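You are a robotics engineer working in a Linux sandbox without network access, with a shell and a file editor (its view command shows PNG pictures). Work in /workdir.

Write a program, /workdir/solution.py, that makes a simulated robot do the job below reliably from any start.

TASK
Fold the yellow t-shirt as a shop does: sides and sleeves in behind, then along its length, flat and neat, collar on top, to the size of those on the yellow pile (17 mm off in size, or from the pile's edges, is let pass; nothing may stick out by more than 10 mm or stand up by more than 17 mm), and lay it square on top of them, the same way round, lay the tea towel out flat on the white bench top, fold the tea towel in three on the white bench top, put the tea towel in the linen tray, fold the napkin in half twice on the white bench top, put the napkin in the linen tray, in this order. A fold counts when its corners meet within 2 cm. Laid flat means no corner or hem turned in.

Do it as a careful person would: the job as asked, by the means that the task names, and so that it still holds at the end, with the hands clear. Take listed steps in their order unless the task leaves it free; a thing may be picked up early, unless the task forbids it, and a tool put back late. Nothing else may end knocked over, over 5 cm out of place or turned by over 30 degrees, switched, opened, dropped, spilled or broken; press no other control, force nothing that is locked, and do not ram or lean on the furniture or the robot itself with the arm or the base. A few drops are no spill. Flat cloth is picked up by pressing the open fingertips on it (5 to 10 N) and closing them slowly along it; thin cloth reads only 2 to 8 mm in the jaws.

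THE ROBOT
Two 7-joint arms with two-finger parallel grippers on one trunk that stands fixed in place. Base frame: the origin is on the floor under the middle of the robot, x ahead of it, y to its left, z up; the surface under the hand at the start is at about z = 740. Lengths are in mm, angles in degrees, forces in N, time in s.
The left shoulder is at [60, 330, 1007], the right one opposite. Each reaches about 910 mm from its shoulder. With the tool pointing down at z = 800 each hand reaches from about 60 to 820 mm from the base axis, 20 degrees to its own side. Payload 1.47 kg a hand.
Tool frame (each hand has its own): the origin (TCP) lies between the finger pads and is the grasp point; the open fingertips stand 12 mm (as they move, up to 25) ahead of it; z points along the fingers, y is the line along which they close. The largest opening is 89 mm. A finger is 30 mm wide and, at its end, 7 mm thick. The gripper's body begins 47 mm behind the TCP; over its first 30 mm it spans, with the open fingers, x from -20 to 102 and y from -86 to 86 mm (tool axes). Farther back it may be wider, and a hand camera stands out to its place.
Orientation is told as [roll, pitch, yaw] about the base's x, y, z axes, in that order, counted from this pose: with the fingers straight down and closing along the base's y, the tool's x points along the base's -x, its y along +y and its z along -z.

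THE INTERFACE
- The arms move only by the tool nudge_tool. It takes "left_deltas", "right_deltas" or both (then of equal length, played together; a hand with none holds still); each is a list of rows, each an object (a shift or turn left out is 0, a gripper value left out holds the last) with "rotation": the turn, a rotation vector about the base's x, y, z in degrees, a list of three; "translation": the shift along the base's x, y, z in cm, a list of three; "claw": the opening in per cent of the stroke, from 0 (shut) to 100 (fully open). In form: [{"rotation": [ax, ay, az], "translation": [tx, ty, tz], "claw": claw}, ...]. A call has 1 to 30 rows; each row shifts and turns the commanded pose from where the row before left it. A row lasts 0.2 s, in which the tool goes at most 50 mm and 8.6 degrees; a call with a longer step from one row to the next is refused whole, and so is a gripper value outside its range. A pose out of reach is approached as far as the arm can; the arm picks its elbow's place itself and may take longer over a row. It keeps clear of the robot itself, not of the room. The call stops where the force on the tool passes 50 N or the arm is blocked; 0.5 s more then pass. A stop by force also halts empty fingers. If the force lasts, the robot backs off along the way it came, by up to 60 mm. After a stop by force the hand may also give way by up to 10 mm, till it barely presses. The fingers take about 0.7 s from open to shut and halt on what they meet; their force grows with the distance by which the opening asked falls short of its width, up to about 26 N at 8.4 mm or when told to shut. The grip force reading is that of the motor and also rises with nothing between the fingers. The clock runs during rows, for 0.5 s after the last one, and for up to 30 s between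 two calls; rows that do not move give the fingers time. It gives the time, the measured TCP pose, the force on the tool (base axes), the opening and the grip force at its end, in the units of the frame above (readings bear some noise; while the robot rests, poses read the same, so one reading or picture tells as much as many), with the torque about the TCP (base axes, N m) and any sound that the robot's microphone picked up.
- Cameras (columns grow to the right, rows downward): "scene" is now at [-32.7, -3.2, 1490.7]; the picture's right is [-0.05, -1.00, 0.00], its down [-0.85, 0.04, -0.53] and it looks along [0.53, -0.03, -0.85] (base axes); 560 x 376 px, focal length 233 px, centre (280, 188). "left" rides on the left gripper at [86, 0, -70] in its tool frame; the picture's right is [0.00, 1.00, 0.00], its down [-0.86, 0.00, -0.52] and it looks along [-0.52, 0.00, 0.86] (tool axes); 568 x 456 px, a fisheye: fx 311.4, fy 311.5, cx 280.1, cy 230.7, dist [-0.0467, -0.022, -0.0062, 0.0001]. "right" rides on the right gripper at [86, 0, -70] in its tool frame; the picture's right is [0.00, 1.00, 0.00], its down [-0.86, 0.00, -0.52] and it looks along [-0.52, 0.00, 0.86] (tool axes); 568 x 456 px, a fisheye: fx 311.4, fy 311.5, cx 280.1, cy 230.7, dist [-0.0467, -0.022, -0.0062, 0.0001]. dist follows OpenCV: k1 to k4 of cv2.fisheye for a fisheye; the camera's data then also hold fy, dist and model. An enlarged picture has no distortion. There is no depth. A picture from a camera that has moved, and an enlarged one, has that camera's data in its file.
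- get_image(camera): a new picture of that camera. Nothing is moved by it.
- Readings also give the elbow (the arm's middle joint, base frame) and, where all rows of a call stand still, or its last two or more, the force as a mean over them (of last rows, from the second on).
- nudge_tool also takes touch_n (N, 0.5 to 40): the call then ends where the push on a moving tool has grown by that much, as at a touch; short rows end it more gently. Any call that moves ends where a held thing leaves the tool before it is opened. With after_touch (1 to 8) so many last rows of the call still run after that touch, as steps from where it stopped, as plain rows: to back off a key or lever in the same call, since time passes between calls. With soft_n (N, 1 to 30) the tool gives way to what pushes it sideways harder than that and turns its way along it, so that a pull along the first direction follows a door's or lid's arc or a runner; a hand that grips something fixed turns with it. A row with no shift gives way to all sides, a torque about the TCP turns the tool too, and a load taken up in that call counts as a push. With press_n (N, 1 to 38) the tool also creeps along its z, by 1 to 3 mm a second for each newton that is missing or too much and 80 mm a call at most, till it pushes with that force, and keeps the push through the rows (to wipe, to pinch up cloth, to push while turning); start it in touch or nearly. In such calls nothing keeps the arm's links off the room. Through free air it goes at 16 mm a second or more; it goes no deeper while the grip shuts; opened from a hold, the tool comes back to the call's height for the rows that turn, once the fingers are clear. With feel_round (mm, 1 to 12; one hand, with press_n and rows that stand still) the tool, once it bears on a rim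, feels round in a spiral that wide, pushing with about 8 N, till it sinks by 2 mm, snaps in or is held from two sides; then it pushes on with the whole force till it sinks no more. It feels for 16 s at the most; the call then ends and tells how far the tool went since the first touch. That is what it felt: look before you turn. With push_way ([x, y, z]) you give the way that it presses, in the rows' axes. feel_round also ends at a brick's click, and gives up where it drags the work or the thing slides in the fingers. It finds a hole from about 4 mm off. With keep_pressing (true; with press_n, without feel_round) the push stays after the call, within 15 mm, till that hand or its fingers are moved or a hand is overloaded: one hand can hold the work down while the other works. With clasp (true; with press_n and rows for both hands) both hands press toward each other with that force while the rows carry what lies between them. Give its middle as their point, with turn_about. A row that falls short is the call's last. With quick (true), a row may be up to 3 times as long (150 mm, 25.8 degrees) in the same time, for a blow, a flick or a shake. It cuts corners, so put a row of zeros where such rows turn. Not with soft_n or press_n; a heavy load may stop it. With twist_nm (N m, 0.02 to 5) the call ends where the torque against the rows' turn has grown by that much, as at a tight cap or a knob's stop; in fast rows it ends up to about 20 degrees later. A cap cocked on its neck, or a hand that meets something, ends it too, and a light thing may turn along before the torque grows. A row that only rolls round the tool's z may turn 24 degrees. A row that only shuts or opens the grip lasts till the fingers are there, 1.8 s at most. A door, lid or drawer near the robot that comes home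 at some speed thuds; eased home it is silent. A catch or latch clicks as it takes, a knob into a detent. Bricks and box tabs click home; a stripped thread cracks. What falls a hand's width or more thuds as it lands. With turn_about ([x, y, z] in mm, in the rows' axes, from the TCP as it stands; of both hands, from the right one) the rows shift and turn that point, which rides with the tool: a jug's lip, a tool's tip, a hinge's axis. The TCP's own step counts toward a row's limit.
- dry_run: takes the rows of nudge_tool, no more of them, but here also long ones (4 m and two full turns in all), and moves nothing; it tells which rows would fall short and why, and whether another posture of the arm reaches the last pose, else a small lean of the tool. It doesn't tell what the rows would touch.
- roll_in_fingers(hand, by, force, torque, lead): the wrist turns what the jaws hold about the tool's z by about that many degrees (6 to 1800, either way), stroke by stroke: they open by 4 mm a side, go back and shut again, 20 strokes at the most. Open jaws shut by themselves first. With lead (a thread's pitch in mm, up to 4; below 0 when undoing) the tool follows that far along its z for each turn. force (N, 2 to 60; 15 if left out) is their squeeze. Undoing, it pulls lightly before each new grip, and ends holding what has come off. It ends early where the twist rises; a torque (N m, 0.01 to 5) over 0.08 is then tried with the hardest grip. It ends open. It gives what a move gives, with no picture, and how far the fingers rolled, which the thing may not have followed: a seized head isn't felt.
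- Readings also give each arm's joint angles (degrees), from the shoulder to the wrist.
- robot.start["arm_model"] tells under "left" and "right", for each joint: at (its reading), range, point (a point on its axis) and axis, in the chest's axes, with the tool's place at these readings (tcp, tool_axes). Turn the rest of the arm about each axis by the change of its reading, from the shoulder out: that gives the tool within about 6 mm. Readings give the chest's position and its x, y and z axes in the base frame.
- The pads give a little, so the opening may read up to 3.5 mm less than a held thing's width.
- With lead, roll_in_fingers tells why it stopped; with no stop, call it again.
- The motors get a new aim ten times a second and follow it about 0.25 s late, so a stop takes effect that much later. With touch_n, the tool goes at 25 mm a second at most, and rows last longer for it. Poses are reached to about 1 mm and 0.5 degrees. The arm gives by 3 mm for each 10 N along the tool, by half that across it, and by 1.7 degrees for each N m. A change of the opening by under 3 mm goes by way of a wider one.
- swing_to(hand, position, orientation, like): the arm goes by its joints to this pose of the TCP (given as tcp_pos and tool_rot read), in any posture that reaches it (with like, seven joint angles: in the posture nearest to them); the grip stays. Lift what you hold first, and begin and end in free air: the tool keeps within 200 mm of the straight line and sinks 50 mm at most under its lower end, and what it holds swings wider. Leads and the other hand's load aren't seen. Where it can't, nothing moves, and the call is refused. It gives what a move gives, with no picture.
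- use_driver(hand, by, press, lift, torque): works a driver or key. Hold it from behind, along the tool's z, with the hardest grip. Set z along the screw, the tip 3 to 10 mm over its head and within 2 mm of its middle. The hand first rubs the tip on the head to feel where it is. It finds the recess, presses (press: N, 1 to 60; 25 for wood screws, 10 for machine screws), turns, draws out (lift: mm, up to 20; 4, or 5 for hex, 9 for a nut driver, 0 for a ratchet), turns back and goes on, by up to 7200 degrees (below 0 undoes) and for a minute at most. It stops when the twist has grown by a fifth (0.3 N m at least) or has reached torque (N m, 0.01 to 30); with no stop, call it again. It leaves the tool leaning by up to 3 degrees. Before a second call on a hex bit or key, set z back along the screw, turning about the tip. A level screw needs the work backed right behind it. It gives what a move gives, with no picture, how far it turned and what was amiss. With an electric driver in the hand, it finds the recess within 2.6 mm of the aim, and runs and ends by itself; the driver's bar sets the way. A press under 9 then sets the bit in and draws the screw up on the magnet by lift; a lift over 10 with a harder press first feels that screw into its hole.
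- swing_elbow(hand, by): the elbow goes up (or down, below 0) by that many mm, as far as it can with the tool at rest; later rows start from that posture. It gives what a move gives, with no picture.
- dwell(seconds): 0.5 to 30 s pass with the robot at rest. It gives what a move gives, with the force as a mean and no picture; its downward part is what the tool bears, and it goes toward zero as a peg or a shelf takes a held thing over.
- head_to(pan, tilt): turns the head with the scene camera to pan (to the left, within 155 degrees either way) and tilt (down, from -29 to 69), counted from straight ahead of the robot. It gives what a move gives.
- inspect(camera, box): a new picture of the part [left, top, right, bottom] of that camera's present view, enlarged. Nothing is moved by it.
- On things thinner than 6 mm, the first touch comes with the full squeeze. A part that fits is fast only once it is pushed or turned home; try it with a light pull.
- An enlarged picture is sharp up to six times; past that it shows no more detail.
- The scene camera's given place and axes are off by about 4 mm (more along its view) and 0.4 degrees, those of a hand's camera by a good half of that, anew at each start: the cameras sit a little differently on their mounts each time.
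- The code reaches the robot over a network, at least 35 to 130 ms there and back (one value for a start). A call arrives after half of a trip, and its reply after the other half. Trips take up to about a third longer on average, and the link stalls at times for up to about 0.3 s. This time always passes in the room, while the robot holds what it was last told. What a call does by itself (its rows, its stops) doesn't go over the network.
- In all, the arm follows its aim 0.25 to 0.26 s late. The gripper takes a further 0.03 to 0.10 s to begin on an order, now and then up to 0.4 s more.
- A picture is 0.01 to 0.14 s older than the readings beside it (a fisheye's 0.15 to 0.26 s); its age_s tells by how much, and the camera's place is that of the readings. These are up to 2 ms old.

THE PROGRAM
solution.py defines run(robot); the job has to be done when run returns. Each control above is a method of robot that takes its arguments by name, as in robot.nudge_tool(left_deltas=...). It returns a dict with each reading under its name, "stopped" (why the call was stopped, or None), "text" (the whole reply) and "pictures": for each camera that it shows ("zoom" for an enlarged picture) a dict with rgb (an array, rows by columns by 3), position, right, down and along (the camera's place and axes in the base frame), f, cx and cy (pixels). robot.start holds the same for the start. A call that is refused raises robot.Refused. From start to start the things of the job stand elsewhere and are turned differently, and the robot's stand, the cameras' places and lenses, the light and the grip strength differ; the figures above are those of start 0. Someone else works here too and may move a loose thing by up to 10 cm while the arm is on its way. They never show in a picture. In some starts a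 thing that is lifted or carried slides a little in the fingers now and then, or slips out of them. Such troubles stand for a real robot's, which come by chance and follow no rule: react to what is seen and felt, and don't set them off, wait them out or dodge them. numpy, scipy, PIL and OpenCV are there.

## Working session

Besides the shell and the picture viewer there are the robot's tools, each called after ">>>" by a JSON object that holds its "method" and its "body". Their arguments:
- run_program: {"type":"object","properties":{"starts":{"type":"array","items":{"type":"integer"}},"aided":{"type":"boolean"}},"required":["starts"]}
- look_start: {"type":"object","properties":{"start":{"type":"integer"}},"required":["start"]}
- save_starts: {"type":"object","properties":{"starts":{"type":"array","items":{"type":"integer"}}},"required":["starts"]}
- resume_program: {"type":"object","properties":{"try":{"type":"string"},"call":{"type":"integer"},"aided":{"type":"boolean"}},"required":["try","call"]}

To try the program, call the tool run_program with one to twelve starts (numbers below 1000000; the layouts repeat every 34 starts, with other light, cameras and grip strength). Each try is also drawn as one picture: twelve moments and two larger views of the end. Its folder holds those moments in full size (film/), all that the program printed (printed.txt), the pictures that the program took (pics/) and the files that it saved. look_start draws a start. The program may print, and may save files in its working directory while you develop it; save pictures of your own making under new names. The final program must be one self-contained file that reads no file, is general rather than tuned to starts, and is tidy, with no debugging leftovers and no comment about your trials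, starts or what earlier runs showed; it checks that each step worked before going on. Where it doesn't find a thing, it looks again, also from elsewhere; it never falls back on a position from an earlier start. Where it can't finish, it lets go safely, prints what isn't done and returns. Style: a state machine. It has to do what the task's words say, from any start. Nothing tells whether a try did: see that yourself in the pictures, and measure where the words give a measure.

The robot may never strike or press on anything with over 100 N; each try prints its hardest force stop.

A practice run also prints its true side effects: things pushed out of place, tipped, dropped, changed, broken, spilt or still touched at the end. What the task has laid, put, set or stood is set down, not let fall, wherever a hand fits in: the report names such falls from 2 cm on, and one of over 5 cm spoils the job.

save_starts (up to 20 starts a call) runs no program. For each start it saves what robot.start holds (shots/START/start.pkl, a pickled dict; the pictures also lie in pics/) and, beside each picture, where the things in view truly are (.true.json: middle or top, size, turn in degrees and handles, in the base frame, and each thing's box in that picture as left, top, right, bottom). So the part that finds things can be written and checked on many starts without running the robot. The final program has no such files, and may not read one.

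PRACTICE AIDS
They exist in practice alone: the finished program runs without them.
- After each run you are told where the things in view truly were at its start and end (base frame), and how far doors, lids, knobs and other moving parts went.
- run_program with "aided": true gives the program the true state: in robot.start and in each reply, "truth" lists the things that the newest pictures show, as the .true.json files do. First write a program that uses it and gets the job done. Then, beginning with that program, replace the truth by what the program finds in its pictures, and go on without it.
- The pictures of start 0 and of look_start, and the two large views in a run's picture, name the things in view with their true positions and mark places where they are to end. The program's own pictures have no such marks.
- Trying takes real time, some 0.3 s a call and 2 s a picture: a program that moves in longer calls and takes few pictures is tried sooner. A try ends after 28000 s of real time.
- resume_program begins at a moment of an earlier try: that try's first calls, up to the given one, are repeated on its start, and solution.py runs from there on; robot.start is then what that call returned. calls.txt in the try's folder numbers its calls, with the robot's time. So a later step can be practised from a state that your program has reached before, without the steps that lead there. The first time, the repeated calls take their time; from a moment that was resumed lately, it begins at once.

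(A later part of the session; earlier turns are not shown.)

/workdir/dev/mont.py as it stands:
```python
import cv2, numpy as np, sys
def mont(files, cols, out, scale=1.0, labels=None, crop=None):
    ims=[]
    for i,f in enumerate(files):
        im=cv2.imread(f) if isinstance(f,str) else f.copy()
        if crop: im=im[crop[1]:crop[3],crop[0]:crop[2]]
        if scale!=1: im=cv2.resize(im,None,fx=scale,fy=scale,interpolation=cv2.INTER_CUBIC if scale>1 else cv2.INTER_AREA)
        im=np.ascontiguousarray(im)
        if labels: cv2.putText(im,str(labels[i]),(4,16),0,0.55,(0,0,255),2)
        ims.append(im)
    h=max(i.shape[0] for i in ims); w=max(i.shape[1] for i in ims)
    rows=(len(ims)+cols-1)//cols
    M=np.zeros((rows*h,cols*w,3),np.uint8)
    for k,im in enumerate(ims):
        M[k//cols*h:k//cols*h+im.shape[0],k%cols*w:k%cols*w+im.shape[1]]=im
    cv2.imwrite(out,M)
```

```bash
cd /workdir; cat dev/lib0.py
```

```text
import math, time
import numpy as np, cv2
from scipy.spatial.transform import Rotation as Rot
np.set_printoptions(precision=1, suppress=True, linewidth=160)
HANDS=('left','right')
DOWN=np.diag([-1.,1.,-1.])
def rpy(r=0,p=0,y=0): return Rot.from_euler('xyz',[r,p,y],degrees=True).as_matrix()@DOWN
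def to_rpy(R): return Rot.from_matrix(R@DOWN).as_euler('xyz',degrees=True)
def tool(yaw,lean=0,toward=0):
    a=math.radians(toward)
    return Rot.from_rotvec(np.array([math.sin(a),-math.cos(a),0])*math.radians(lean)).as_matrix()@rpy(0,0,yaw)
class Bot:
    def __init__(s,robot):
        s.robot=robot; s.r=dict(robot.start); s.t0=time.time()
    def call(s,name,**kw):
        t=time.time()
        r=getattr(s.robot,name)(**kw)
        s.r.update(r); s.last=r
        s.dt=time.time()-t
        return r
    def pos(s,h): return np.array(s.r[h+'_tcp_pos'],float)
    def rot(s,h): return rpy(*s.r[h+'_tool_rot'])
    def show(s,tag=''):
        print(f"[{s.r['clock']:.1f} real {time.time()-s.t0:.0f}] {tag} stop={s.r['stopped']}")
        for h in HANDS:
            print('    ',h[0],s.pos(h),np.array(s.r[h+'_tool_rot']),'F',np.array(s.r[h+'_ft_force']),'w',s.r[h+'_gripper_width'],s.r[h+'_gripper_force'],'q',np.round(s.r[h+'_joint angles']).astype(int))
    def move(s,left=None,right=None,speed=200,turn=40,hold=0,**kw):
        """left/right: lists of (pos,R or None,claw or None)"""
        P={h:w for h,w in (('left',left),('right',right)) if w is not None}
        P={h:(w if isinstance(w,list) else [w]) for h,w in P.items()}
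        n=max(len(w) for w in P.values())
        cur={h:(s.pos(h),s.rot(h)) for h in P}
        rows={h:[] for h in P}
        for k in range(n):
            seg={}
            m=1
            for h,w in P.items():
                wp=tuple(w[min(k,len(w)-1)])+(None,None)
                p=cur[h][0] if wp[0] is None else np.array(wp[0],float); R=cur[h][1] if wp[1] is None else wp[1]
                d=p-cur[h][0]; rv=np.degrees(Rot.from_matrix(R@cur[h][1].T).as_rotvec())
                m=max(m,math.ceil(np.linalg.norm(d)/(speed*.2)-1e-6),math.ceil(np.linalg.norm(rv)/(turn*.2)-1e-6))
                seg[h]=(d,rv,wp[2]); cur[h]=(p,R)
            for h,(d,rv,c) in seg.items():
                for i in range(m):
                    row={'translation':(d/m/10).tolist(),'rotation':(rv/m).tolist()}
                    if c is not None: row['claw']=float(c)
                    rows[h].append(row)
        for h in rows: rows[h]+=[{'translation':[0,0,0]}]*hold
        N=len(next(iter(rows.values())))
        for i in range(0,N,30):
            r=s.call('nudge_tool',**{h+'_deltas':rows[h][i:i+30] for h in rows},**kw)
            if r['stopped']: break
        return r
    def claw(s,hands,a,b,n,**kw):
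        rows=[{'claw':float(v),'translation':[0,0,0]} for v in np.linspace(a,b,n+1)[1:]]
        return s.call('nudge_tool',**{h+'_deltas':rows for h in hands},**kw)
    def swing(s,h,p,R,like=None):
        kw={} if like is None else {'like':[float(v) for v in like]}
        return s.call('swing_to',hand=h,position=[float(v) for v in p],orientation=to_rpy(R).tolist(),**kw)
    def pic(s,cam='scene'):
        return s.call('get_image',camera=cam)['pictures'][cam]
    def zoom(s,cam,box):
        return s.call('inspect',camera=cam,box=[int(v) for v in box])['pictures']['zoom']
    def truth(s,name):
        return [t for t in s.r.get('truth',[]) if t['name']==name]
def project(c,P):
    d=np.atleast_2d(np.asarray(P,float))-c['position']
    x,y,z=d@c['right'],d@c['down'],d@c['along']
    if c.get('model')=='fisheye':
        r=np.hypot(x,y)+1e-9; th=np.arctan2(r,z); k=c['dist']; t2=th*th
        td=th*(1+t2*(k[0]+t2*(k[1]+t2*(k[2]+t2*k[3]))))
        return np.stack([c['cx']+c['f']*td*x/r,c['cy']+c['fy']*td*y/r],-1)
    return np.stack([c['cx']+c['f']*x/z,c['cy']+c['f']*y/z],-1)
def zoom_at(b,P,cam='scene',pic=None):
    c=pic or b.scene
    uv=project(c,P); H,W=c['rgb'].shape[:2]
    return b.zoom(cam,[max(0,uv[:,0].min()),max(0,uv[:,1].min()),min(W,uv[:,0].max()),min(H,uv[:,1].max())])
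TZ=740.0
def tip_ahead(w):
    return float(np.interp(w,[0,20,35,53,70,89],[25,24.8,23.8,21.5,17.8,12]))
def park(b,hands=HANDS,speed=240):
    b.move(**{h:([400,(1 if h=='left' else -1)*560,1050],tool(180)) for h in hands},speed=speed)
def begin(b):
    for h,sg in(('left',1),('right',-1)):
        b.swing(h,[400,sg*560,1050],tool(180),like=[-34,0,0,110,0,70,-34])
    b.call('head_to',pan=0,tilt=58)
    b.scene=b.pic()
def pinch(b,pts,opening,thick=4,force=7,steps=3,hover=60,z0=TZ):
    """pts: hand -> (xy,R)"""
    pct=opening/.89
    zc=z0+thick+tip_ahead(opening)
    W={h:[([*xy,zc+hover],R,pct),([*xy,zc+6],R,pct)] for h,(xy,R) in pts.items()}
    b.move(**W,speed=240)
    rows=[{'translation':[0,0,0]}]*4+[{'claw':float(v),'translation':[0,0,-.002]} for v in np.linspace(pct,0,steps+1)[1:]]+[{'translation':[0,0,0]}]
    b.call('nudge_tool',**{h+'_deltas':rows for h in pts},press_n=force)
    b.show('pinched')
def tipat(p,R,w=5): return np.array(p,float)-R[:,2]*tip_ahead(w)
def which(robot):
    return round(robot.start['left_tcp_pos'][0]),round(robot.start['left_tcp_pos'][1])
STARTS= {0: [440, 466, 1000], 1: [425, 183, 1073], 2: [460, 446, 985], 3: [408, 220, 1031], 4: [410, 214, 1024], 5: [503, 418, 1041], 6: [404, 226, 1078], 7: [389, 346, 1063], 8: [387, 254, 1074], 9: [381, 420, 1063], 10: [426, 425, 1087], 11: [410, 215, 1065], 12: [477, 450, 1014], 13: [410, 214, 1041], 14: [391, 248, 1068], 15: [482, 370, 1012], 16: [428, 175, 1076], 17: [476, 407, 1068], 18: [425, 323, 1002], 19: [417, 200, 1075], 20: [431, 261, 1078], 21: [500, 414, 996], 22: [415, 205, 1053], 23: [419, 379, 1087], 24: [442, 371, 987], 25: [419, 197, 1023], 26: [426, 266, 1012], 27: [419, 196, 1075], 28: [452, 454, 1009], 29: [484, 420, 999], 30: [468, 234, 982], 31: [451, 404, 1087], 32: [456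, 450, 1048], 33: [443, 230, 979]}
def layout(robot):
    p=np.array(robot.start['left_tcp_pos'])
    return min(STARTS,key=lambda s:np.linalg.norm(p-STARTS[s]))
_LOG=open('log.txt','w') if __name__!='lib0' else None
_print=print
def print(*a):
    _print(*a,file=_LOG,flush=True)
SIDE={'left':1,'right':-1}
def like(h,p,R):
    s=SIDE[h]; w=np.array(p)-R[:,2]*150
    az=math.degrees(math.atan2(w[1]-330*s,w[0]-60)); yaw=to_rpy(R)[2]
    return [-s*az,20,0,100,0,60,(s*(yaw-az))%360-180]
def go(b,h,p,R):
    r=b.swing(h,p,R,like=like(h,p,R))
    if r['stopped']: b.show('swing stopped')
def park(b,hands=HANDS):
    for h in hands: go(b,h,[500,SIDE[h]*480,1030],tool(180))
def begin(b):
    park(b)
    b.call('head_to',pan=0,tilt=58)
    b.scene=b.pic()
def pinch(b,pts,opening,thick=4,force=7,steps=3,hover=70,z0=TZ,swing=True,clear=6):
    pct=opening/.89
    zc=z0+thick+tip_ahead(opening)
    if swing:
        for h,(xy,R) in pts.items(): go(b,h,[*xy,zc+hover+30],R)
    else: b.move(**{h:([*xy,zc+hover],R,pct) for h,(xy,R) in pts.items()},speed=240)
    b.move(**{h:([*xy,zc+clear],R,pct) for h,(xy,R) in pts.items()},speed=150)
    rows=[{'translation':[0,0,0]}]*(3+clear//4)+[{'claw':float(v),'translation':[0,0,-.002]} for v in np.linspace(pct,0,steps+1)[1:]]+[{'translation':[0,0,0]}]
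    b.call('nudge_tool',**{h+'_deltas':rows for h in pts},press_n=force)
    b.show('pinched')
def tr(b,name,pic=True):
    if pic: b.pic()
    t=b.truth(name)[0]; print({k:v for k,v in t.items() if k!='box'}); return t
def lookat(b,x,y,dx=250,dy=300):
    return zoom_at(b,[[x-dx,y+dy,740],[x-dx,y-dy,740],[x+dx,y+dy,760],[x+dx,y-dy,760]])
def dirv(a): return np.array([math.cos(math.radians(a)),math.sin(math.radians(a))])
def tuck(b,pts,out,yaws,op,up,down,thick=4,release=True,cam=None,**kw):
    """pts hand->xy on fold line; out: azimuth of outward direction"""
    pinch(b,{h:(p,tool(yaws[h])) for h,p in pts.items()},op,thick=thick,**kw)
    o=dirv(out)
    def W(L): return {h:[(tipat([*(np.array(p)+o*u),TZ+z],tool(yaws[h],l,out+180)),tool(yaws[h],l,out+180)) for u,z,l in L] for h,p in pts.items()}
    b.move(**W(up),speed=150); b.show('top')
    if cam: b.pic(cam)
    b.move(**W(down),speed=120); b.show('down')
    if release:
        u,z,l=down[-1]
        b.move(**{h:(None,None,35) for h in pts},hold=2)
        b.move(**W([(u+25,z+25,l),(u+30,z+130,0)]),speed=200)
def wrist_dist(h,p,R):
    S=np.array([60,330*SIDE[h],1007.]); z=R[:,2]; q=np.array(p)-z*247; d=S-q; d-=z*(d@z)
    return np.linalg.norm(q+d/np.linalg.norm(d)*76-S)
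def reach(h,tip,R,w=5,lim=628):
    """pose (tcp,R) with the tip here, leaned outward as far as needed"""
    a=math.atan2(tip[1]-330*SIDE[h],tip[0]-60); ax=np.array([math.sin(a),-math.cos(a),0])
    for l in range(0,72,2):
        R2=Rot.from_rotvec(ax*math.radians(l)).as_matrix()@R; p=tipat(tip,R2,w)
        if wrist_dist(h,p,R2)<=lim: break
    return p,R2
def pinch(b,pts,opening,thick=4,force=6,step=8,hover=70,z0=TZ,swing=True,clear=6,last=2.5):
    pct=opening/.89
    zc=z0+thick+tip_ahead(opening)
    if swing:
        for h,(xy,R) in pts.items(): go(b,h,[*xy,zc+hover+30],R)
    else: b.move(**{h:([*xy,zc+hover],R,pct) for h,(xy,R) in pts.items()},speed=240)
    b.move(**{h:([*xy,zc+clear],R,pct) for h,(xy,R) in pts.items()},speed=150)
    n=max(1,round((opening-10)/step))
    rows=[{'translation':[0,0,0]}]*(4+clear//4)+[{'claw':float(v),'translation':[0,0,-.01]} for v in np.linspace(pct,11,n+1)[1:]]
    b.call('nudge_tool',**{h+'_deltas':rows for h in pts},press_n=force)
    b.show('closing')
    b.call('nudge_tool',**{h+'_deltas':[{'translation':[0,0,0]},{'claw':0},{'translation':[0,0,0]}] for h in pts},press_n=last)
    b.show('pinched')
def tuck(b,pts,out,yaws,op,up,down,thick=4,release=True,cam=None,seq=False,**kw):
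    if seq:
        for h,p in pts.items(): pinch(b,{h:(p,tool(yaws[h]))},op,thick=thick,**kw); b.pic(h)
    else: pinch(b,{h:(p,tool(yaws[h])) for h,p in pts.items()},op,thick=thick,**kw)
    o=dirv(out)
    def W(L): return {h:[reach(h,[*(np.array(p)+o*u),TZ+z],tool(yaws[h],l,out+180)) for u,z,l in L] for h,p in pts.items()}
    b.move(**W(up),speed=150); b.show('top')
    if cam: b.pic(cam)
    if not down: return
    b.move(**W(down),speed=120); b.show('down')
    if release:
        u,z,l=down[-1]
        b.move(**{h:(None,None,35) for h in pts},hold=2)
        b.move(**W([(u+25,z+25,l),(u+30,z+130,0)]),speed=200)
def sides(b,V):
    t=tr(b,'yellow t-shirt',0); c=np.array(t['own_corners']); xh=c[:2,0].mean(); y0=c[:2,1].mean()
    l=V['lean']; w=V['w']; Y={'left':180,'right':180}
    near,far=('right','left') if y0+w-60>0 else ('left','right')
    tuck(b,{near:(xh+35,y0+w),far:(xh+385,y0+w)},90,Y,V['op'],[(-30,60,0),(-140,180,0)],[(10,28,l),(25,8+l*.2,l)])
    park(b); lookat(b,xh+225,y0)
    t=tr(b,'yellow t-shirt'); c=np.array(t['own_corners']); y0=c[1,1]+166.5; xh=c[1,0]
    near,far=('right','left') if y0-w+70>0 else ('left','right')
    tuck(b,{near:(xh+35,y0-w),far:(xh+385,y0-w)},-90,Y,V['op'],[(-25,60,0),(-70,130,0),(-145,168,0)],[(-100,140,0),(-45,85,l/2),(-8,25,l),(10,8+l*.2,l)])
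    park(b); lookat(b,xh+225,y0)
    t=tr(b,'yellow t-shirt'); c=np.array(t['corners']); 
    return np.array(t['own_corners'])[:2,0].mean(),c[:,1].mean()
def pile(b):
    P=[t for t in b.truth('folded yellow t-shirt')]; t=max(P,key=lambda t:t['centre'][2]); return np.array(t['centre'][:2]),t['yaw']+90
def away(b):
    t=tr(b,'yellow t-shirt',0); c=t['centre']
    pinch(b,{'right':((c[0]+20,c[1]),tool(180))},40,step=30)
    b.move(right=[([c[0],c[1],1050],),([800,c[1]-20,1000],tool(180,40,0)),([860,c[1]-20,830],)],speed=240); b.move(right=(None,None,60),hold=2)
    b.move(right=([600,c[1]-160,1000],tool(180)),speed=240)
def slide(b,h,p0,yaw0,p1,yaw1,z,force=2,op=89,speed=50):
    P,R=reach(h,[*p0,z+90],tool(yaw0),op); go(b,h,P,R)
    P,R=reach(h,[*p0,z+12],tool(yaw0),op); b.move(**{h:(P,R,op/.89)},hold=2)
    b.move(**{h:(P-[0,0,35],)},touch_n=force); b.show('touch')
    P=b.pos(h); tip=P+R[:,2]*tip_ahead(op)
    R1=Rot.from_euler('z',yaw1-yaw0,degrees=True).as_matrix()@R
    b.move(**{h:(tipat([*p1,tip[2]],R1,op),R1)},speed=speed,turn=20,press_n=force); b.show('slid')
    b.move(**{h:(b.pos(h)+[0,0,90],)},speed=120)
```

```bash
cd /workdir; cat dev/e6.py; cat dev/v.py; cat dev/vw.py
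```

```text
def ang(v): return math.degrees(math.atan2(v[1],v[0]))
def shirt_pose(b):
    t=tr(b,'yellow t-shirt'); c=np.array(t['corners'])[:,:2]; m=c.mean(0)
    e=[c[1]-c[0]+c[2]-c[3],c[3]-c[0]+c[2]-c[1]]; n=np.array(t['neck'][:2])-m
    A=[ang(s*v) for v in e for s in(1,-1)]; a=max(A,key=lambda a:dirv(a)@n)
    print('pose',m,a); return m,a
def shirt(b,V):
    pc,pa=pile(b); print('pile',pc,pa)
    xh,yc=sides(b,V); g=V.get('g',68); gr=V.get('gr',68)
    pts={'left':(xh+214,yc+g),'right':(xh+214,yc-gr)}; Y={'left':-90,'right':90}; off={'left':g,'right':-gr}
    tuck(b,pts,180,Y,60,[(-25,60,0),(-90,150,0),(-150,240,0)],None,thick=8,clear=14)
    def F(m,phi,z,l=0,hands=HANDS): return {h:reach(h,[*(m+dirv(phi+90)*off[h]),TZ+z],tool(Y[h]+phi,l,phi)) for h in hands}
    def path(L,**kw):
        W=[F(*a) for a in L]; b.move(**{h:[w[h] for w in W] for h in W[0]},**kw)
    if V['mode']=='land':
        phi=V['phi']; d=dirv(phi); c=pc+V['shift']
        path([(c+d*125,phi,290)],speed=120,turn=25); b.show('over'); b.pic()
        path([(c+d*115,phi,250),(c-d*10,phi,140,10),(c-d*75,phi,75,25),(c-d*90,phi,64,25)],speed=100); b.show('laid'); b.pic()
        if V.get('turn'):
            L=[(c+(pc-c)*f-dirv(phi+(pa-phi)*f)*90,phi+(pa-phi)*f,64,25) for f in(.25,.5,.75,1)]; path(L,speed=50,turn=15); b.show('turned'); c=pc; phi=pa; d=dirv(pa)
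        b.move(left=(None,None,45),right=(None,None,45),hold=2)
        path([(c-d*120,phi,90,25),(c-d*130,phi,200,0)],speed=150)
    else:
        # trailer path of the rear point, backwards from the goal
        gv=np.array([-92.,-gr]); r=np.linalg.norm(gv); Lr=(r*r+86**2)/r; dg=ang(-gv)
        h1=pa+dg; h0=V['h0']; rt=V['rt']
        rear=pc+dirv(h1)*(Lr-r); P=[(rear,h1)]
        rear=rear+dirv(h1)*15; P.append((rear,h1))
        for hh in np.linspace(h1,h0,6)[1:]:
            rear=rear+dirv((hh+P[-1][1])/2)*rt*math.radians(abs(hh-P[-1][1])); P.append((rear,hh))
        while True:
            rear=rear+dirv(h0)*30; P.append((rear,h0)); q=rear-dirv(h0)*Lr-pc
            if q@dirv(pa+90)>95+V['gap']: break
        P=P[::-1]; G=[(re-dirv(hh)*Lr,hh-dg) for re,hh in P]; print(G)
        q,phi=G[0]; d=dirv(phi); m=q+dirv(phi+90)*gr
        path([(m+d*150,phi,240)],speed=120,turn=25); b.show('over')
        path([(m+d*150,phi,205),(m+d*60,phi,120,10),(m,phi,V['z0'],15)],speed=100); b.show('laid'); b.pic()
        b.move(left=(None,None,45),hold=2); b.move(left=(b.pos('left')+[-15,15,120],),speed=150); park(b,['left']); lookat(b,*(pc+[0,120]),200,300)
        n=len(G); W=[reach('right',[*q,TZ+(V['z0'] if i<n-6 else 64)],tool(90+phi,15 if i<n-2 else 25,phi)) for i,(q,phi) in enumerate(G)]
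        b.move(right=W[1:n-5],speed=70,turn=20); b.show('half'); lookat(b,*(pc+[0,120]),200,300); tr(b,'yellow t-shirt')
        b.move(right=W[n-5:],speed=70,turn=20); b.show('there'); lookat(b,*pc,160,200)
        b.move(right=(None,None,45),hold=2); q=G[-1][0]; d=dirv(pa)
        b.move(right=[reach('right',[*(q-d*30),TZ+90],tool(90+pa,25,pa)),reach('right',[*(q-d*40),TZ+200],tool(90+pa))],speed=150)
    park(b,['left']); go(b,'right',[400,-620,1050],tool(180)); lookat(b,*pc,170,170)
    m,a=shirt_pose(b); print('pile',pile(b) if b.truth('folded yellow t-shirt') else None)
    slide(b,'right',m,90+a,pc,90+pa,800,force=V.get('f',2))
    go(b,'right',[400,-620,1050],tool(180)); lookat(b,*pc,170,170); shirt_pose(b); print('pile',pile(b) if b.truth('folded yellow t-shirt') else None)
def own(b,name):
    t=tr(b,name); return np.array(t['own_corners'])
def corner_grip(b,G,op=80,force=3,inset=22,**kw):
    """G hand->(corner xy, azimuth pointing inward)"""
    def yaw(a): return 180+(a-180+90)%180-90
    pinch(b,{h:(np.array(p)+dirv(a)*inset,tool(yaw(a))) for h,(p,a) in G.items()},op,thick=0,force=force,**kw)
def towel(b,V):
    t=tr(b,'tea towel',0); D,C,B,A=np.array(t['own_corners'])[:,:2]
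    away(b)
    if V['mode']=='corner':
        pinch(b,{'right':(A+[16,14],tool(135))},60,thick=1)
        b.move(right=[([A[0]+30,A[1]+40,900],),([400,200,1100],),([380,60,1300],tool(200))],speed=200); b.show('hang'); b.pic('right'); tr(b,'tea towel')
        b.move(right=[([400,200,1200],),([400,-180,810],),([400,-260,775],)],speed=200); b.move(right=(None,None,50),hold=2); b.move(right=([400,-280,900],))
    else:
        pinch(b,{'right':(A+[16,14],tool(135)),'left':(C+[-10,-12],tool(135))},60,thick=1,clear=14)
        b.move(right=[([A[0]+30,A[1]-50,900],),([450,-190,1080],tool(180))],left=[([C[0],C[1]-60,900],),([450,200,1080],tool(180))],speed=200); b.show('hang'); tr(b,'tea towel')
        b.move(right=([450,-270,1080],),left=([450,280,1080],),touch_n=2); b.show('stretch'); tr(b,'tea towel')
        yl,yr=b.pos('left')[1]-5,b.pos('right')[1]+5
        b.move(right=[([600,yr,1030],),([370,yr,800],),([330,yr,775],)],left=[([600,yl,1030],),([370,yl,800],),([330,yl,775],)],speed=150)
        b.move(right=(None,None,50),left=(None,None,50),hold=2); b.move(right=([330,yr,900],),left=([330,yl,900],))
    park(b); lookat(b,420,20,230,380); tr(b,'tea towel')
def napkin(b,V):
    c=np.array(tr(b,'napkin',0)['own_corners'])[:,:2]; m=c.mean(0); a=ang(c[3]-c[0])
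    edge=b.truth('white bench top')[0]['top'][0]-370
    away(b)
    g=np.array([edge+135-V['over'],0])
    slide(b,'right',m,90+a,[400,-60],90,741,force=V['f'],speed=V['v'])
    park(b,['right']); lookat(b,400,0,220,260); c=own(b,'napkin')[:,:2]; m=c.mean(0); a=ang(c[3]-c[0]+c[2]-c[1])
    if V['mode']=='corners':
        for k,h in((3,'left'),(2,'right'),(0,'right'),(1,'left'),(3,'left'),(2,'right')):
            c=own(b,'napkin')[:,:2]; m=c.mean(0)
            corner_grip(b,{h:(c[k],ang(m-c[k]))},force=V['cf'],last=V['cf']); p=b.pos(h); o=np.r_[(c[k]-m)/190,0]
            b.move(**{h:(p+[0,0,50]-o*15,)},speed=80); b.show('RESULT'); b.pic(h)
            b.move(**{h:(p+[0,0,6]+o*8,)},speed=80); b.move(**{h:(None,None,50)},hold=2); b.move(**{h:(p+[0,0,100]+o*20,)}); park(b,[h])
        lookat(b,400,0,220,260); c=own(b,'napkin')[:,:2]; m=c.mean(0); a=ang(c[3]-c[0]+c[2]-c[1])
    else:
        slide(b,'right',m,90+a,g,90,741,force=V['f'],speed=V['v']); park(b,['right']); lookat(b,*g,220,260)
        c=own(b,'napkin')[:,:2]; m=c.mean(0); a=ang(c[3]-c[0]+c[2]-c[1])
    d=dirv(a)
    tuck(b,{'left':m-d*(135-V['over']-12 if V['mode']!='corners' else 115),'right':m+d*112},a+90,{'left':a,'right':a+180} if 0 else {'left':a+180,'right':a+180},V['op'],[(-20,50,0),(-110,135,0)],[(0,22,20),(20,9,20)],thick=1,cam='scene',seq=True)
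    park(b); lookat(b,*m,220,260); tr(b,'napkin')
def run(robot):
    b=Bot(robot); L=layout(robot); print('layout',L)
    S=dict(op=32,lean=30,w=90)
    f,V={0:(shirt,dict(S,mode='land',phi=35,shift=[0,0],turn=1)),
       3:(shirt,dict(S,mode='land',phi=45,shift=[0,0])),
       8:(shirt,dict(S,mode='drag',h0=95,rt=100,gap=10,z0=80)),
       29:(shirt,dict(S,mode='drag',h0=90,rt=100,gap=10,z0=90,gr=35,g=75)),
       2:(shirt,dict(S,mode='drag',h0=100,rt=70,gap=10,z0=80)),
       1:(towel,dict(mode='corner')),
       11:(towel,dict(mode='diag')),
       17:(napkin,dict(mode='over',op=40,over=20,f=2,v=50)),
       24:(napkin,dict(mode='corners',op=40,over=20,f=3,v=80,cf=3)),
       }[L]
    begin(b); f(b,V); b.show('end')
# v.py cols scale kinds[:lo:hi] rundir-globs...   (kinds e.g. zoom,left)
import sys,glob,os; sys.path.insert(0,'/workdir/dev')
from mont import mont
cols=int(sys.argv[1]); sc=float(sys.argv[2]); spec=sys.argv[3].split(':'); kinds=spec[0].split(',')
F=[];L=[]
for r in sys.argv[4:]:
    a=r.split('_')
    for d in sorted(glob.glob(f'/workdir/runs/{int(a[0]):03d}_start'+(a[1] if len(a)>1 else '*')),key=lambda d:int(d.split('start')[1].split('_')[0])):
        fs=[f for f in sorted(glob.glob(d+'/pics/*.png'),key=lambda f:int(os.path.basename(f).split('_')[0])) if os.path.basename(f)[:-4].split('_')[1] in kinds and int(os.path.basename(f).split('_')[0])>0]
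        if len(spec)==2: fs=[fs[int(i)] for i in spec[1].split(',') if -len(fs)<=int(i)<len(fs)]
        elif len(spec)==3: fs=fs[int(spec[1]) if spec[1] else None:int(spec[2]) if spec[2] else None]
        for f in fs: F.append(f); L.append(d.split('start')[1]+':'+os.path.basename(f).split('_')[0])
mont(F,cols,'/workdir/view/a.png',scale=sc,labels=L); print(len(F))
import sys,json,glob,os; sys.path.insert(0,'/workdir/dev')
import numpy as np, cv2
from lib0 import project
from mont import mont
def loadpic(f):
    f=f.replace('.png','')
    c=json.load(open(f+'.json'))
    for k in('position','right','down','along'): c[k]=np.array(c[k])
    c['rgb']=cv2.imread(f+'.png')[:,:,::-1].copy()
    return c
def top(c,x0,x1,y0,y1,z=742,res=1.0,grid=50):
    xs=np.arange(x1,x0,-res); ys=np.arange(y1,y0,-res)
    X,Y=np.meshgrid(xs,ys,indexing='ij')
    uv=project(c,np.stack([X.ravel(),Y.ravel(),np.full(X.size,z)],1)).reshape(*X.shape,2).astype(np.float32)
    im=cv2.remap(np.ascontiguousarray(c['rgb'][:,:,::-1]),uv[...,0]-.5,uv[...,1]-.5,cv2.INTER_CUBIC)
    if grid:
        for x in range(int(np.ceil(x0/grid)*grid),int(x1),grid):
            cv2.putText(im,str(x),(0,int((x1-x)/res)+4),0,.35,(0,0,0),1)
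            for y in range(int(np.ceil(y0/grid)*grid),int(y1),grid):
                cv2.drawMarker(im,(int((y1-y)/res),int((x1-x)/res)),(0,0,200),cv2.MARKER_CROSS,5,1)
        for y in range(int(np.ceil(y0/grid)*grid),int(y1),grid):
            cv2.putText(im,str(y),(int((y1-y)/res)-12,10),0,.35,(0,0,0),1)
    return im
if __name__=='__main__':
    # vw.py cols scale kinds run [run...]
    cols=int(sys.argv[1]); sc=float(sys.argv[2]); kinds=sys.argv[3].split(',')
    F=[];L=[]
    for r in sys.argv[4:]:
        lo,hi=1,9999
        if ':' in r: r,lo,hi=r.split(':'); lo=int(lo); hi=int(hi)
        d=sorted(glob.glob(f'/workdir/runs/{int(r):03d}_*'))[0]
        for f in sorted(glob.glob(d+'/pics/*.png'),key=lambda f:int(os.path.basename(f).split('_')[0])):
            n,k=os.path.basename(f)[:-4].split('_')[:2]
            if k in kinds and lo<=int(n)<=hi: F.append(f); L.append(f'{r}:{n}')
    mont(F,cols,'/workdir/view/a.png',scale=sc,labels=L); print(len(F),L)
```

```bash
cd /workdir; cut -c1-260 runs/008_start24/log.txt; cat runs/008_start24/printed.txt | cut -c1-400 | head -30; tail -5 runs/008_start24/calls.txt | cut -c1-400
```

```text
layout 24
{'name': 'napkin', 'centre': [376.0, -420.0, 740.0], 'corners': [[218.0, -314.0, 740.0], [270.0, -578.0, 740.0], [534.0, -526.0, 740.0], [482.0, -262.0, 740.0]], 'top_z': 740.0, 'own_corners': [[218.0, -314.0, 740.0], [270.0, -578.0, 740.0], [534.0, -526.0, 74
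{'name': 'yellow t-shirt', 'centre': [456.0, 20.0, 742.0], 'corners': [[225.0, 187.0, 742.0], [225.0, -146.0, 742.0], [571.0, -232.0, 743.0], [571.0, 272.0, 743.0]], 'top_z': 748.0, 'own_corners': [[225.0, 187.0, 742.0], [225.0, -146.0, 742.0], [571.0, -232.0,
[15.7 real 73] closing stop=None
     l [ 499.7  480.3 1030. ] [   0.    -0.2 -179.8] F [0.2 0.5 0.8] w 88.6 0.1 q [-26  -2   7 109   0  73 -19]
     r [477.7  23.4 767.4] [ -0.4   0.4 179.9] F [-0.3 -0.6  6.1] w 8.8 2.6 q [ 43  31  -3 111   3  38  38]
[17.1 real 108] pinched stop=None
     l [ 499.8  480.3 1030. ] [   0.    -0.2 -179.8] F [ 1.   0.3 -0.4] w 88.6 0.1 q [-26  -2   7 109   0  73 -19]
     r [476.6  22.1 767.6] [  0.1   0.4 179.9] F [0.8 1.  2.2] w 4.1 17.5 q [ 43  30  -3 111   2  38  39]
[31.5 real 288] touch stop=stopped in row 1 (right hand): the force on the tool changed by as much as was asked; the commanded pose now lies on the row's line, as far along as the tool got
     l [ 499.9  480.2 1030. ] [   0.    -0.2 -179.8] F [-0.5  0.3 -0.6] w 88.6 0.0 q [-26  -2   7 109   0  73 -19]
     r [ 376.3 -421.5  753.5] [  0.   -0.1 101.1] F [-0.6  0.3  1.6] w 89.0 0.2 q [-21   3   4 158   0  20  63]
[36.6 real 319] slid stop=None
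     l [ 500.   480.2 1030. ] [   0.    -0.2 -179.8] F [ 0.1 -0.5 -0.1] w 88.6 0.0 q [-26  -3   7 109   0  73 -19]
     r [399.2 -59.8 753.3] [ 0.   0.  90.2] F [-0.8 -0.8  3.7] w 89.0 0.3 q [ 18  18  19 136 -13  27 138]
{'name': 'napkin', 'centre': [400.0, -59.0, 740.0], 'corners': [[265.0, 75.0, 740.0], [266.0, -194.0, 740.0], [536.0, -193.0, 740.0], [535.0, 76.0, 740.0]], 'top_z': 740.0, 'own_corners': [[265.0, 75.0, 740.0], [266.0, -194.0, 740.0], [536.0, -193.0, 740.0], [
{'name': 'napkin', 'centre': [400.0, -59.0, 740.0], 'corners': [[265.0, 75.0, 740.0], [266.0, -194.0, 740.0], [536.0, -193.0, 740.0], [535.0, 76.0, 740.0]], 'top_z': 740.0, 'own_corners': [[265.0, 75.0, 740.0], [266.0, -194.0, 740.0], [536.0, -193.0, 740.0], [
[52.9 real 391] closing stop=stopped in row 1: the simulation cannot go on; the commanded pose is now the measured one
     l [-1822.9 -1070.9  1706.8] [-179.7   -0.1   98.1] F [ 1.1e+08 -6.8e+07 -4.2e+07] w 78.4 0.0 q [ 6  5 -1 18  1  6 12]
     r [-1272.8 -1158.7  1749.1] [-179.8    0.1  100.2] F [-602.7   13.5  130.4] w 71.1 0.0 q [-2  0 -1 18  0 12 -3]
19 41.8 s get_image
20 41.8 s get_image
21 44.3 s swing_to
22 45.7 s nudge_tool
23 52.9 s nudge_tool
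```

```bash
cd /workdir; cut -c1-330 runs/008_start17/log.txt | tail -40; python3 dev/v.py 3 0.9 zoom,left,right 8_17 8_24
```

```text
     r [478.1  20.4 767.5] [ -0.3   0.4 180. ] F [ 0.  -0.9  5.9] w 10.3 2.2 q [ 43  30  -3 111   3  38  38]
[15.9 real 153] pinched stop=None
     l [ 499.7  480.  1030.4] [   0.    -0.1 -179.8] F [-1.2  0.7  0.2] w 88.8 0.0 q [-26  -3   7 110   0  73 -19]
     r [476.8  19.3 767.3] [ -0.1  -0.1 179.9] F [-0.9  0.3  3.4] w 4.2 27.5 q [ 43  30  -3 111   3  39  38]
[30.6 real 531] touch stop=stopped in row 1 (right hand): the force on the tool changed by as much as was asked; the commanded pose now lies on the row's line, as far along as the tool got
     l [ 499.8  480.1 1030.3] [   0.    -0.1 -179.8] F [-0.9  0.2 -0.1] w 88.8 0.0 q [-26  -3   7 110   0  73 -19]
     r [ 385.2 -411.3  753.1] [ 0.   0.  93.1] F [-0.5  0.4  1.5] w 88.8 0.3 q [-23   4   9 157  -2  20  74]
[39.0 real 586] slid stop=None
     l [ 499.8  480.1 1030.3] [   0.    -0.1 -179.8] F [ 0.4 -1.4  0. ] w 88.8 0.0 q [-26  -3   7 110   0  73 -19]
     r [399.2 -58.8 753.2] [ 0.  -0.1 89.9] F [ 0.3 -1.4  3.5] w 88.8 0.3 q [ 16  18  21 136 -14  27 139]
{'name': 'napkin', 'centre': [398.0, -61.0, 740.0], 'corners': [[260.0, 70.0, 740.0], [267.0, -200.0, 740.0], [537.0, -193.0, 740.0], [530.0, 77.0, 740.0]], 'top_z': 740.0, 'own_corners': [[260.0, 70.0, 740.0], [267.0, -200.0, 740.0], [537.0, -193.0, 740.0], [530.0, 77.0, 740.0]], 'lies_open': 1.0}
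[50.8 real 620] touch stop=stopped in row 1 (right hand): the force on the tool changed by as much as was asked; the commanded pose now lies on the row's line, as far along as the tool got
     l [ 499.8  480.1 1030.3] [   0.    -0.1 -179.8] F [ 1.3  0.3 -0.2] w 88.8 0.0 q [-26  -3   7 110   0  73 -19]
     r [398.1 -61.9 753.3] [ 0.1 -0.2 91.5] F [ 0.2 -1.1  0.9] w 88.8 0.3 q [ 39  17   0 137   1  26 126]
[53.6 real 635] slid stop=None
     l [ 499.8  480.  1030.3] [   0.    -0.1 -179.8] F [-0.7  0.1  0. ] w 88.8 0.0 q [-26  -3   7 109   0  73 -19]
     r [310.6   0.1 753.3] [ 0.  -0.2 90.1] F [ 0.6 -0.2  2.7] w 88.8 0.6 q [ 50  14   2 141  -1  25 144]
{'name': 'napkin', 'centre': [311.0, 1.0, 740.0], 'corners': [[176.0, 136.0, 740.0], [176.0, -134.0, 740.0], [446.0, -134.0, 740.0], [446.0, 136.0, 740.0]], 'top_z': 740.0, 'own_corners': [[176.0, 136.0, 740.0], [176.0, -134.0, 740.0], [446.0, -134.0, 740.0], [446.0, 136.0, 740.0]], 'lies_open': 1.0}
[71.0 real 699] closing stop=None
     l [208.3   1.  766.3] [  0.3   0.1 179.9] F [-1.   1.7  7.4] w 9.4 0.4 q [ 61   4   5 152  -1  23  66]
     r [ 500.  -480.3 1029.9] [ -0.1   0.  179.9] F [ 0.4 -0.3 -0.6] w 88.8 0.1 q [-11  -3  -7 110   0  73 -18]
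[77.0 real 730] pinched stop=None
     l [208.1   1.8 765.6] [ -0.2   0.1 179.9] F [0.  1.  2.6] w 0.0 0.0 q [ 61   5   5 152  -1  24  67]
     r [ 500.  -480.3 1029.8] [ -0.1   0.  179.9] F [ 0.1 -0.1 -0.1] w 88.8 0.1 q [-11  -3  -7 110   0  73 -18]
[83.7 real 773] closing stop=None
     l [208.1   1.8 765.5] [ -0.2   0.1 179.9] F [0.4 0.2 3.2] w 0.0 0.0 q [ 61   5   5 152  -1  24  67]
     r [424.    0.6 766.2] [ -0.3  -0.1 179.9] F [-0.4 -0.2  4.8] w 9.4 0.2 q [ 40  23   2 124  -1  33  43]
[89.7 real 811] pinched stop=None
     l [208.    1.8 765.5] [ -0.2   0.1 179.9] F [0.4 0.2 2.9] w 0.0 0.1 q [ 61   5   5 152  -1  24  67]
     r [422.4  -0.1 765.5] [ -0.3   0.  179.9] F [-0.3 -0.2  2.6] w 0.0 0.0 q [ 40  23   2 124  -1  33  43]
[91.8 real 825] top stop=None
     l [ 207.  -109.4  899.4] [  0.1   0.  179.9] F [-0.5  0.5  0.7] w 0.0 0.1 q [ 63   3   9 125  -1  52  72]
     r [ 422.2 -109.2  897.7] [ -0.2  -0.2 179.9] F [-0.3  0.1  1. ] w 0.0 0.1 q [ 32  -4  -1 133   0  50  31]
[94.3 real 838] down stop=None
     l [208.2  30.3 771.6] [ 19.9   0.  179.8] F [-0.5 -0.1  0.1] w 0.0 0.1 q [ 74  -2  -2 162  79   6  -6]
     r [423.2  31.  773.2] [  20.4    0.2 -179.8] F [ 0.5 -0.7 -0.3] w 0.0 0.0 q [ 47  34   4 101 -18  61  61]
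{'name': 'napkin', 'centre': [306.0, -1.0, 740.0], 'corners': [[171.0, 113.0, 740.0], [174.0, -115.0, 740.0], [443.0, -111.0, 740.0], [440.0, 112.0, 740.0]], 'top_z': 748.0, 'own_corners': [[171.0, 113.0, 740.0], [174.0, -115.0, 740.0], [443.0, -111.0, 740.0], [440.0, 112.0, 740.0]], 'lies_open': 0.86}
[102.2 real 874] end stop=None
     l [ 500.1  479.6 1030. ] [  -0.1    0.  -179.8] F [-0.5 -0.4 -0.2] w 30.8 0.1 q [-15  -3  -4 110   0  73 -18]
     r [ 499.3 -479.8 1030.3] [   0.    -0.1 -179.9] F [-0.1 -0.6  0. ] w 30.7 0.0 q [-17  -3  -2 110   0  73 -19]
6
```

View /workdir/view/a.png

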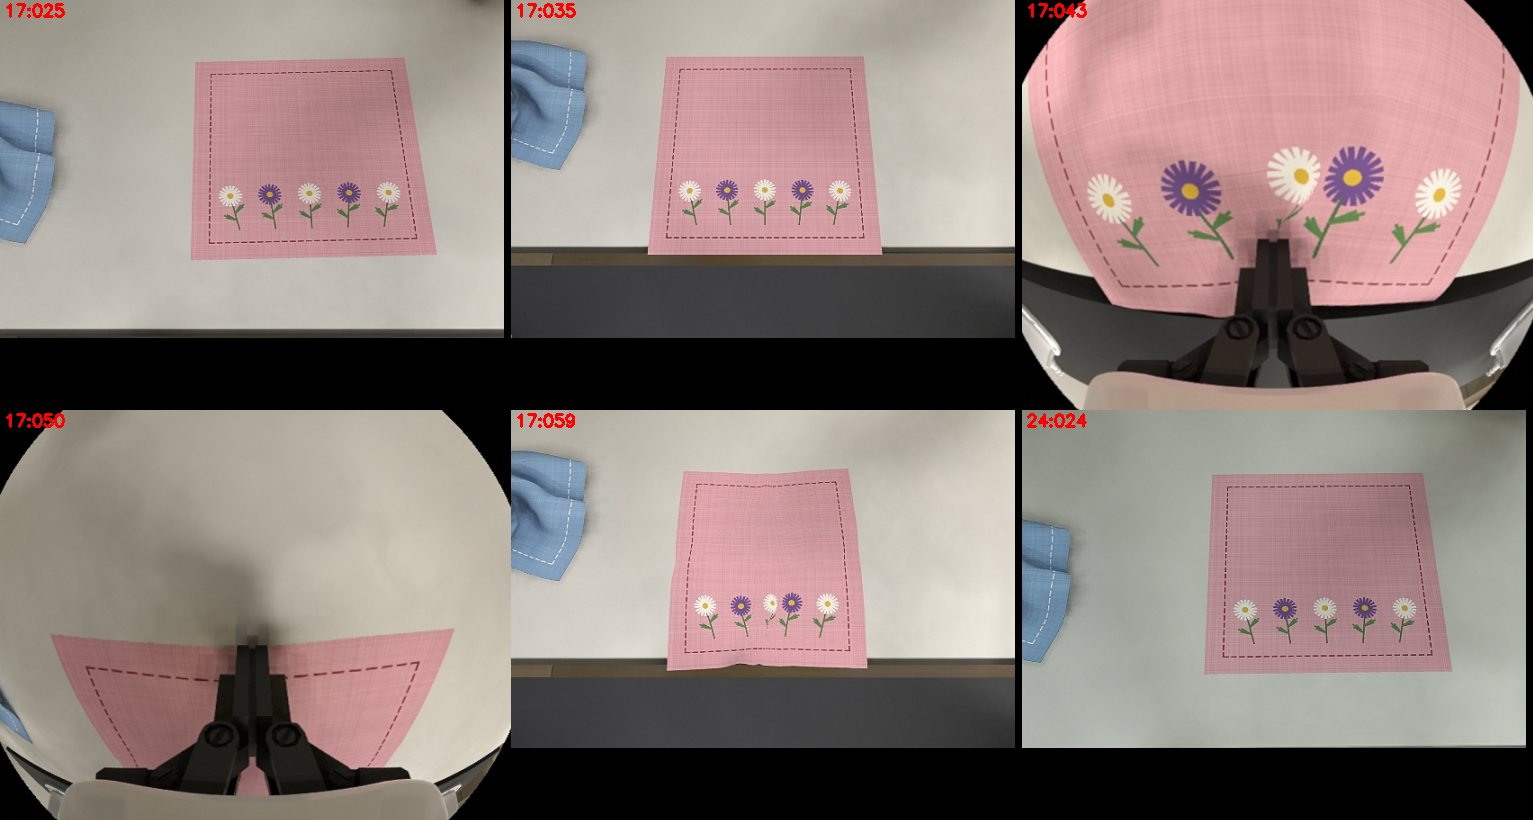

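```bash
cd /workdir; cat dev/e4.py; echo ------; cat dev/e5.py; echo -----; grep -n "napkin" -A14 dev/e3.py | head -70
```

```text
def pinch2(b,h,xy,R,opening,force,step,thick=0,z0=TZ,mode='rows'):
    pct=opening/.89
    zc=z0+thick+tip_ahead(opening)
    go(b,h,[*xy,zc+90],R)
    b.move(**{h:([*xy,zc+6],R,pct)},speed=150,hold=2)
    b.call('nudge_tool',**{h+'_deltas':[{'translation':[0,0,0]}]*6},press_n=force); b.show('pressed')
    n=max(1,round(opening/step))
    cl=np.linspace(pct,0,n+1)[1:]
    if mode=='rows':
        rows=[{'claw':float(v)} for v in cl]+[{'translation':[0,0,0]}]*2
        k=len(rows)*2//3-1
        b.call('nudge_tool',**{h+'_deltas':rows[:k]},press_n=force); b.show('half'); b.pic(h)
        b.call('nudge_tool',**{h+'_deltas':rows[k:]},press_n=force)
    else:
        w=np.r_[opening,cl*.89]; dz=np.diff([tip_ahead(v) for v in w])
        rows=[{'claw':float(v),'translation':[0,0,float(d)/10+.001]} for v,d in zip(cl,dz)]+[{'translation':[0,0,0]}]*2
        b.call('nudge_tool',**{h+'_deltas':rows}); b.pic(h)
    b.show('pinched'); b.pic(h)
def run(robot):
    b=Bot(robot); L=layout(robot); print('layout',L)
    name,op,force,step,mode,where={
       3:('napkin',89,7,5,'rows','mid'),
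       5:('napkin',60,7,4,'rows','mid'),
       8:('napkin',40,7,4,'rows','mid'),
       15:('napkin',60,7,4,'pos','mid'),
       17:('napkin',60,3,4,'rows','mid'),
       21:('napkin',60,12,4,'rows','mid'),
       24:('napkin',60,7,4,'rows','edge'),
       2:('napkin',60,7,4,'rows','across'),
       1:('tea towel',60,7,4,'rows','corner'),
       11:('tea towel',45,7,4,'pos','corner'),
       30:('tea towel',60,7,4,'rows','across'),
       }[L]
    b.scene=robot.start['pictures']['scene']
    t=tr(b,name,0); c=np.array(t['own_corners'])[:,:2]
    if name=='napkin':
        h='right'; m=c.mean(0); e=c[3]-c[0]; a=math.degrees(math.atan2(e[1],e[0]))
        p,yaw={'mid':(m,a+180),'edge':(m+dirv(a)*115,a+180),'across':(m+dirv(a+90)*120,a+180)}[where]
    else:
        park(b,['left']); h='right'; A=c[3]
        p,yaw={'corner':(A+[34,30],225),'across':(A+[16,14],135)}[where]
    pinch2(b,h,p,tool(yaw),op,force,step,mode=mode)
    b.move(**{h:([*p,850],)},speed=120); b.show('lifted'); b.pic(h); tr(b,name)
------
def pinch3(b,h,xy,R,opening,force,step=6,twist=0,extra=0,swing=True):
    pct=opening/.89
    zc=TZ+tip_ahead(opening)+extra
    if swing: go(b,h,[*xy,zc+90],R)
    b.move(**{h:([*xy,zc+5],R,pct)},speed=150,hold=2)
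    b.call('nudge_tool',**{h+'_deltas':[{'translation':[0,0,0]}]*6},press_n=force); b.show('pressed')
    n=max(1,round(opening/step))
    cl=np.linspace(pct,0,n+1)[1:]
    rows=[{'claw':float(v),'translation':[0,0,-.01],'rotation':[0,0,twist/n]} for v in cl]+[{'translation':[0,0,0]}]*4
    b.call('nudge_tool',**{h+'_deltas':rows},press_n=force)
    b.show('pinched'); b.pic(h)
def run(robot):
    b=Bot(robot); L=layout(robot); print('layout',L)
    b.scene=robot.start['pictures']['scene']
    t=tr(b,'napkin',0); c=np.array(t['own_corners'])[:,:2]
    h='right'; m=c.mean(0); e=c[3]-c[0]; a=math.degrees(math.atan2(e[1],e[0]))
    p=m
    if L in(3,5):
        p=c[3]-dirv(a+45)*18; pinch3(b,h,p,tool(a+45+180),80,{3:7,5:15}[L])
    elif L==8: pinch3(b,h,p,tool(a+180),50,22)
    elif L==15: pinch3(b,h,p,tool(a+180),60,7,step=60)
    elif L==17:
        p=m+dirv(a+90)*125; pinch3(b,h,p,tool(a+180,2.5,a-90),60,8,extra=1.5)
    elif L==21:
        pinch3(b,h,p,tool(a+180),40,10); b.move(right=(b.pos(h)+[0,0,6],)); b.move(right=(None,None,45),hold=2); b.pic(h); pinch3(b,h,p,tool(a+180),40,10,swing=False)
    elif L==24: pinch3(b,h,p,tool(a+180,20,a),60,8,extra=4)
    elif L==2: pinch3(b,h,p,tool(a+135),60,8)
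    elif L==1: pinch3(b,h,p,tool(a+160),50,8,twist=45)
    elif L==11:
        p=m+dirv(a+90)*160; go(b,h,[*p,850],tool(a+180)); b.move(right=([*p,770],None,0),hold=2); b.call('nudge_tool',right_deltas=[{'translation':[0,0,0]}]*6,press_n=5); b.show('on table')
        q=b.pos(h); d=np.r_[-dirv(a+90),0]
        b.move(right=[(q+d*35,),(q+d*55+[0,0,8],)],speed=25); b.pic(h); tr(b,'napkin'); p=(q+d*55)[:2]
    b.move(**{h:([*p,850],None,0)},speed=100); b.show('lifted'); b.pic(h); tr(b,'napkin')
-----
65:def napkin(b,V):
66:    t=tr(b,'napkin',0); c=np.array(t['own_corners'])[:,:2]; m=c.mean(0); e=c[3]-c[0]; a=math.degrees(math.atan2(e[1],e[0]))
67-    away(b)
68-    g=np.array([430.,0])
69-    if V['mode']=='press':
70-        go(b,'right',[*(m+dirv(a+90)*70),850],tool(90+a)); b.move(right=([*(m+dirv(a+90)*70),758],None,100))
71-        b.claw(['right'],100,100,5,press_n=4)
72-        z=b.pos('right')[2]
73-        b.move(right=([g[0],g[1]+70,z],tool(90)),speed=100,press_n=4); b.show('slid')
74-        b.move(right=([g[0],g[1]+70,880],))
75-    else:
76-        pinch(b,{'right':(m+dirv(a+90)*112,tool(90+a))},30,thick=1)
77-        b.move(right=[([*(m+dirv(a+90)*130),775],),([g[0],g[1]+112,772],tool(90))],speed=120); b.move(right=(None,None,40),hold=2); b.move(right=([g[0],g[1]+112,880],))
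78:    park(b,['right']); lookat(b,*g,180,220); t=tr(b,'napkin'); c=np.array(t['own_corners'])[:,:2]; m=c.mean(0); e=c[3]-c[0]; a=math.degrees(math.atan2(e[1],e[0]))
79-    n=dirv(a+90)
80-    tuck(b,{'left':m+n*110,'right':m-n*110},a+180,{'left':a-90,'right':a+90},V['op'],[(-20,50,0),(-110,135,0)],[(0,22,20),(20,9,20)],thick=1,cam='scene')
81:    park(b); lookat(b,*g,180,220); t=tr(b,'napkin'); c=np.array(t['corners'])[:,:2]; m=c.mean(0)
82-    tuck(b,{'left':m},a+90,{'left':a+180},V['op'],[(-20,50,0),(-110,135,0)],[(0,22,20),(20,11,20)],thick=2,cam='scene')
83:    park(b,['left']); lookat(b,*g,180,220); t=tr(b,'napkin'); c=np.array(t['corners'])[:,:2]; m=c.mean(0)
84-    pinch(b,{'left':(m,tool(a+180+V['turn']))},V['op2'],thick=4,clear=12)
85-    b.move(left=([*m,900],),speed=120); b.pic('left'); b.pic()
86-    b.move(left=[([m[0],m[1]-80,900],),([m[0],m[1]-80,772],)],speed=120); b.claw(['left'],10,V['op2']/.89+5,2); b.move(left=([m[0],m[1]-80,900],))
87:    park(b,['left']); lookat(b,*g,180,220); tr(b,'napkin')
88-def run(robot):
89-    b=Bot(robot); L=layout(robot); print('layout',L)
90-    f,V={0:(shirt,dict(op=32,lean=30,w=88,mode='one',op3=50)),
91-       3:(shirt,dict(op=32,lean=15,w=88,mode='one',op3=80)),
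92-       8:(shirt,dict(op=32,lean=30,w=88,mode='two_centre',op3=60)),
93-       29:(shirt,dict(op=36,lean=30,w=88,mode='two_edge',op3=75)),
94-       1:(towel,dict(mode='corner')),
95-       11:(towel,dict(mode='diag')),
96:       17:(napkin,dict(mode='press',op=30,op2=50,turn=0)),
97:       24:(napkin,dict(mode='pinch',op=36,op2=60,turn=90)),
98-       }[L]
99-    begin(b); f(b,V); b.show('end')
```

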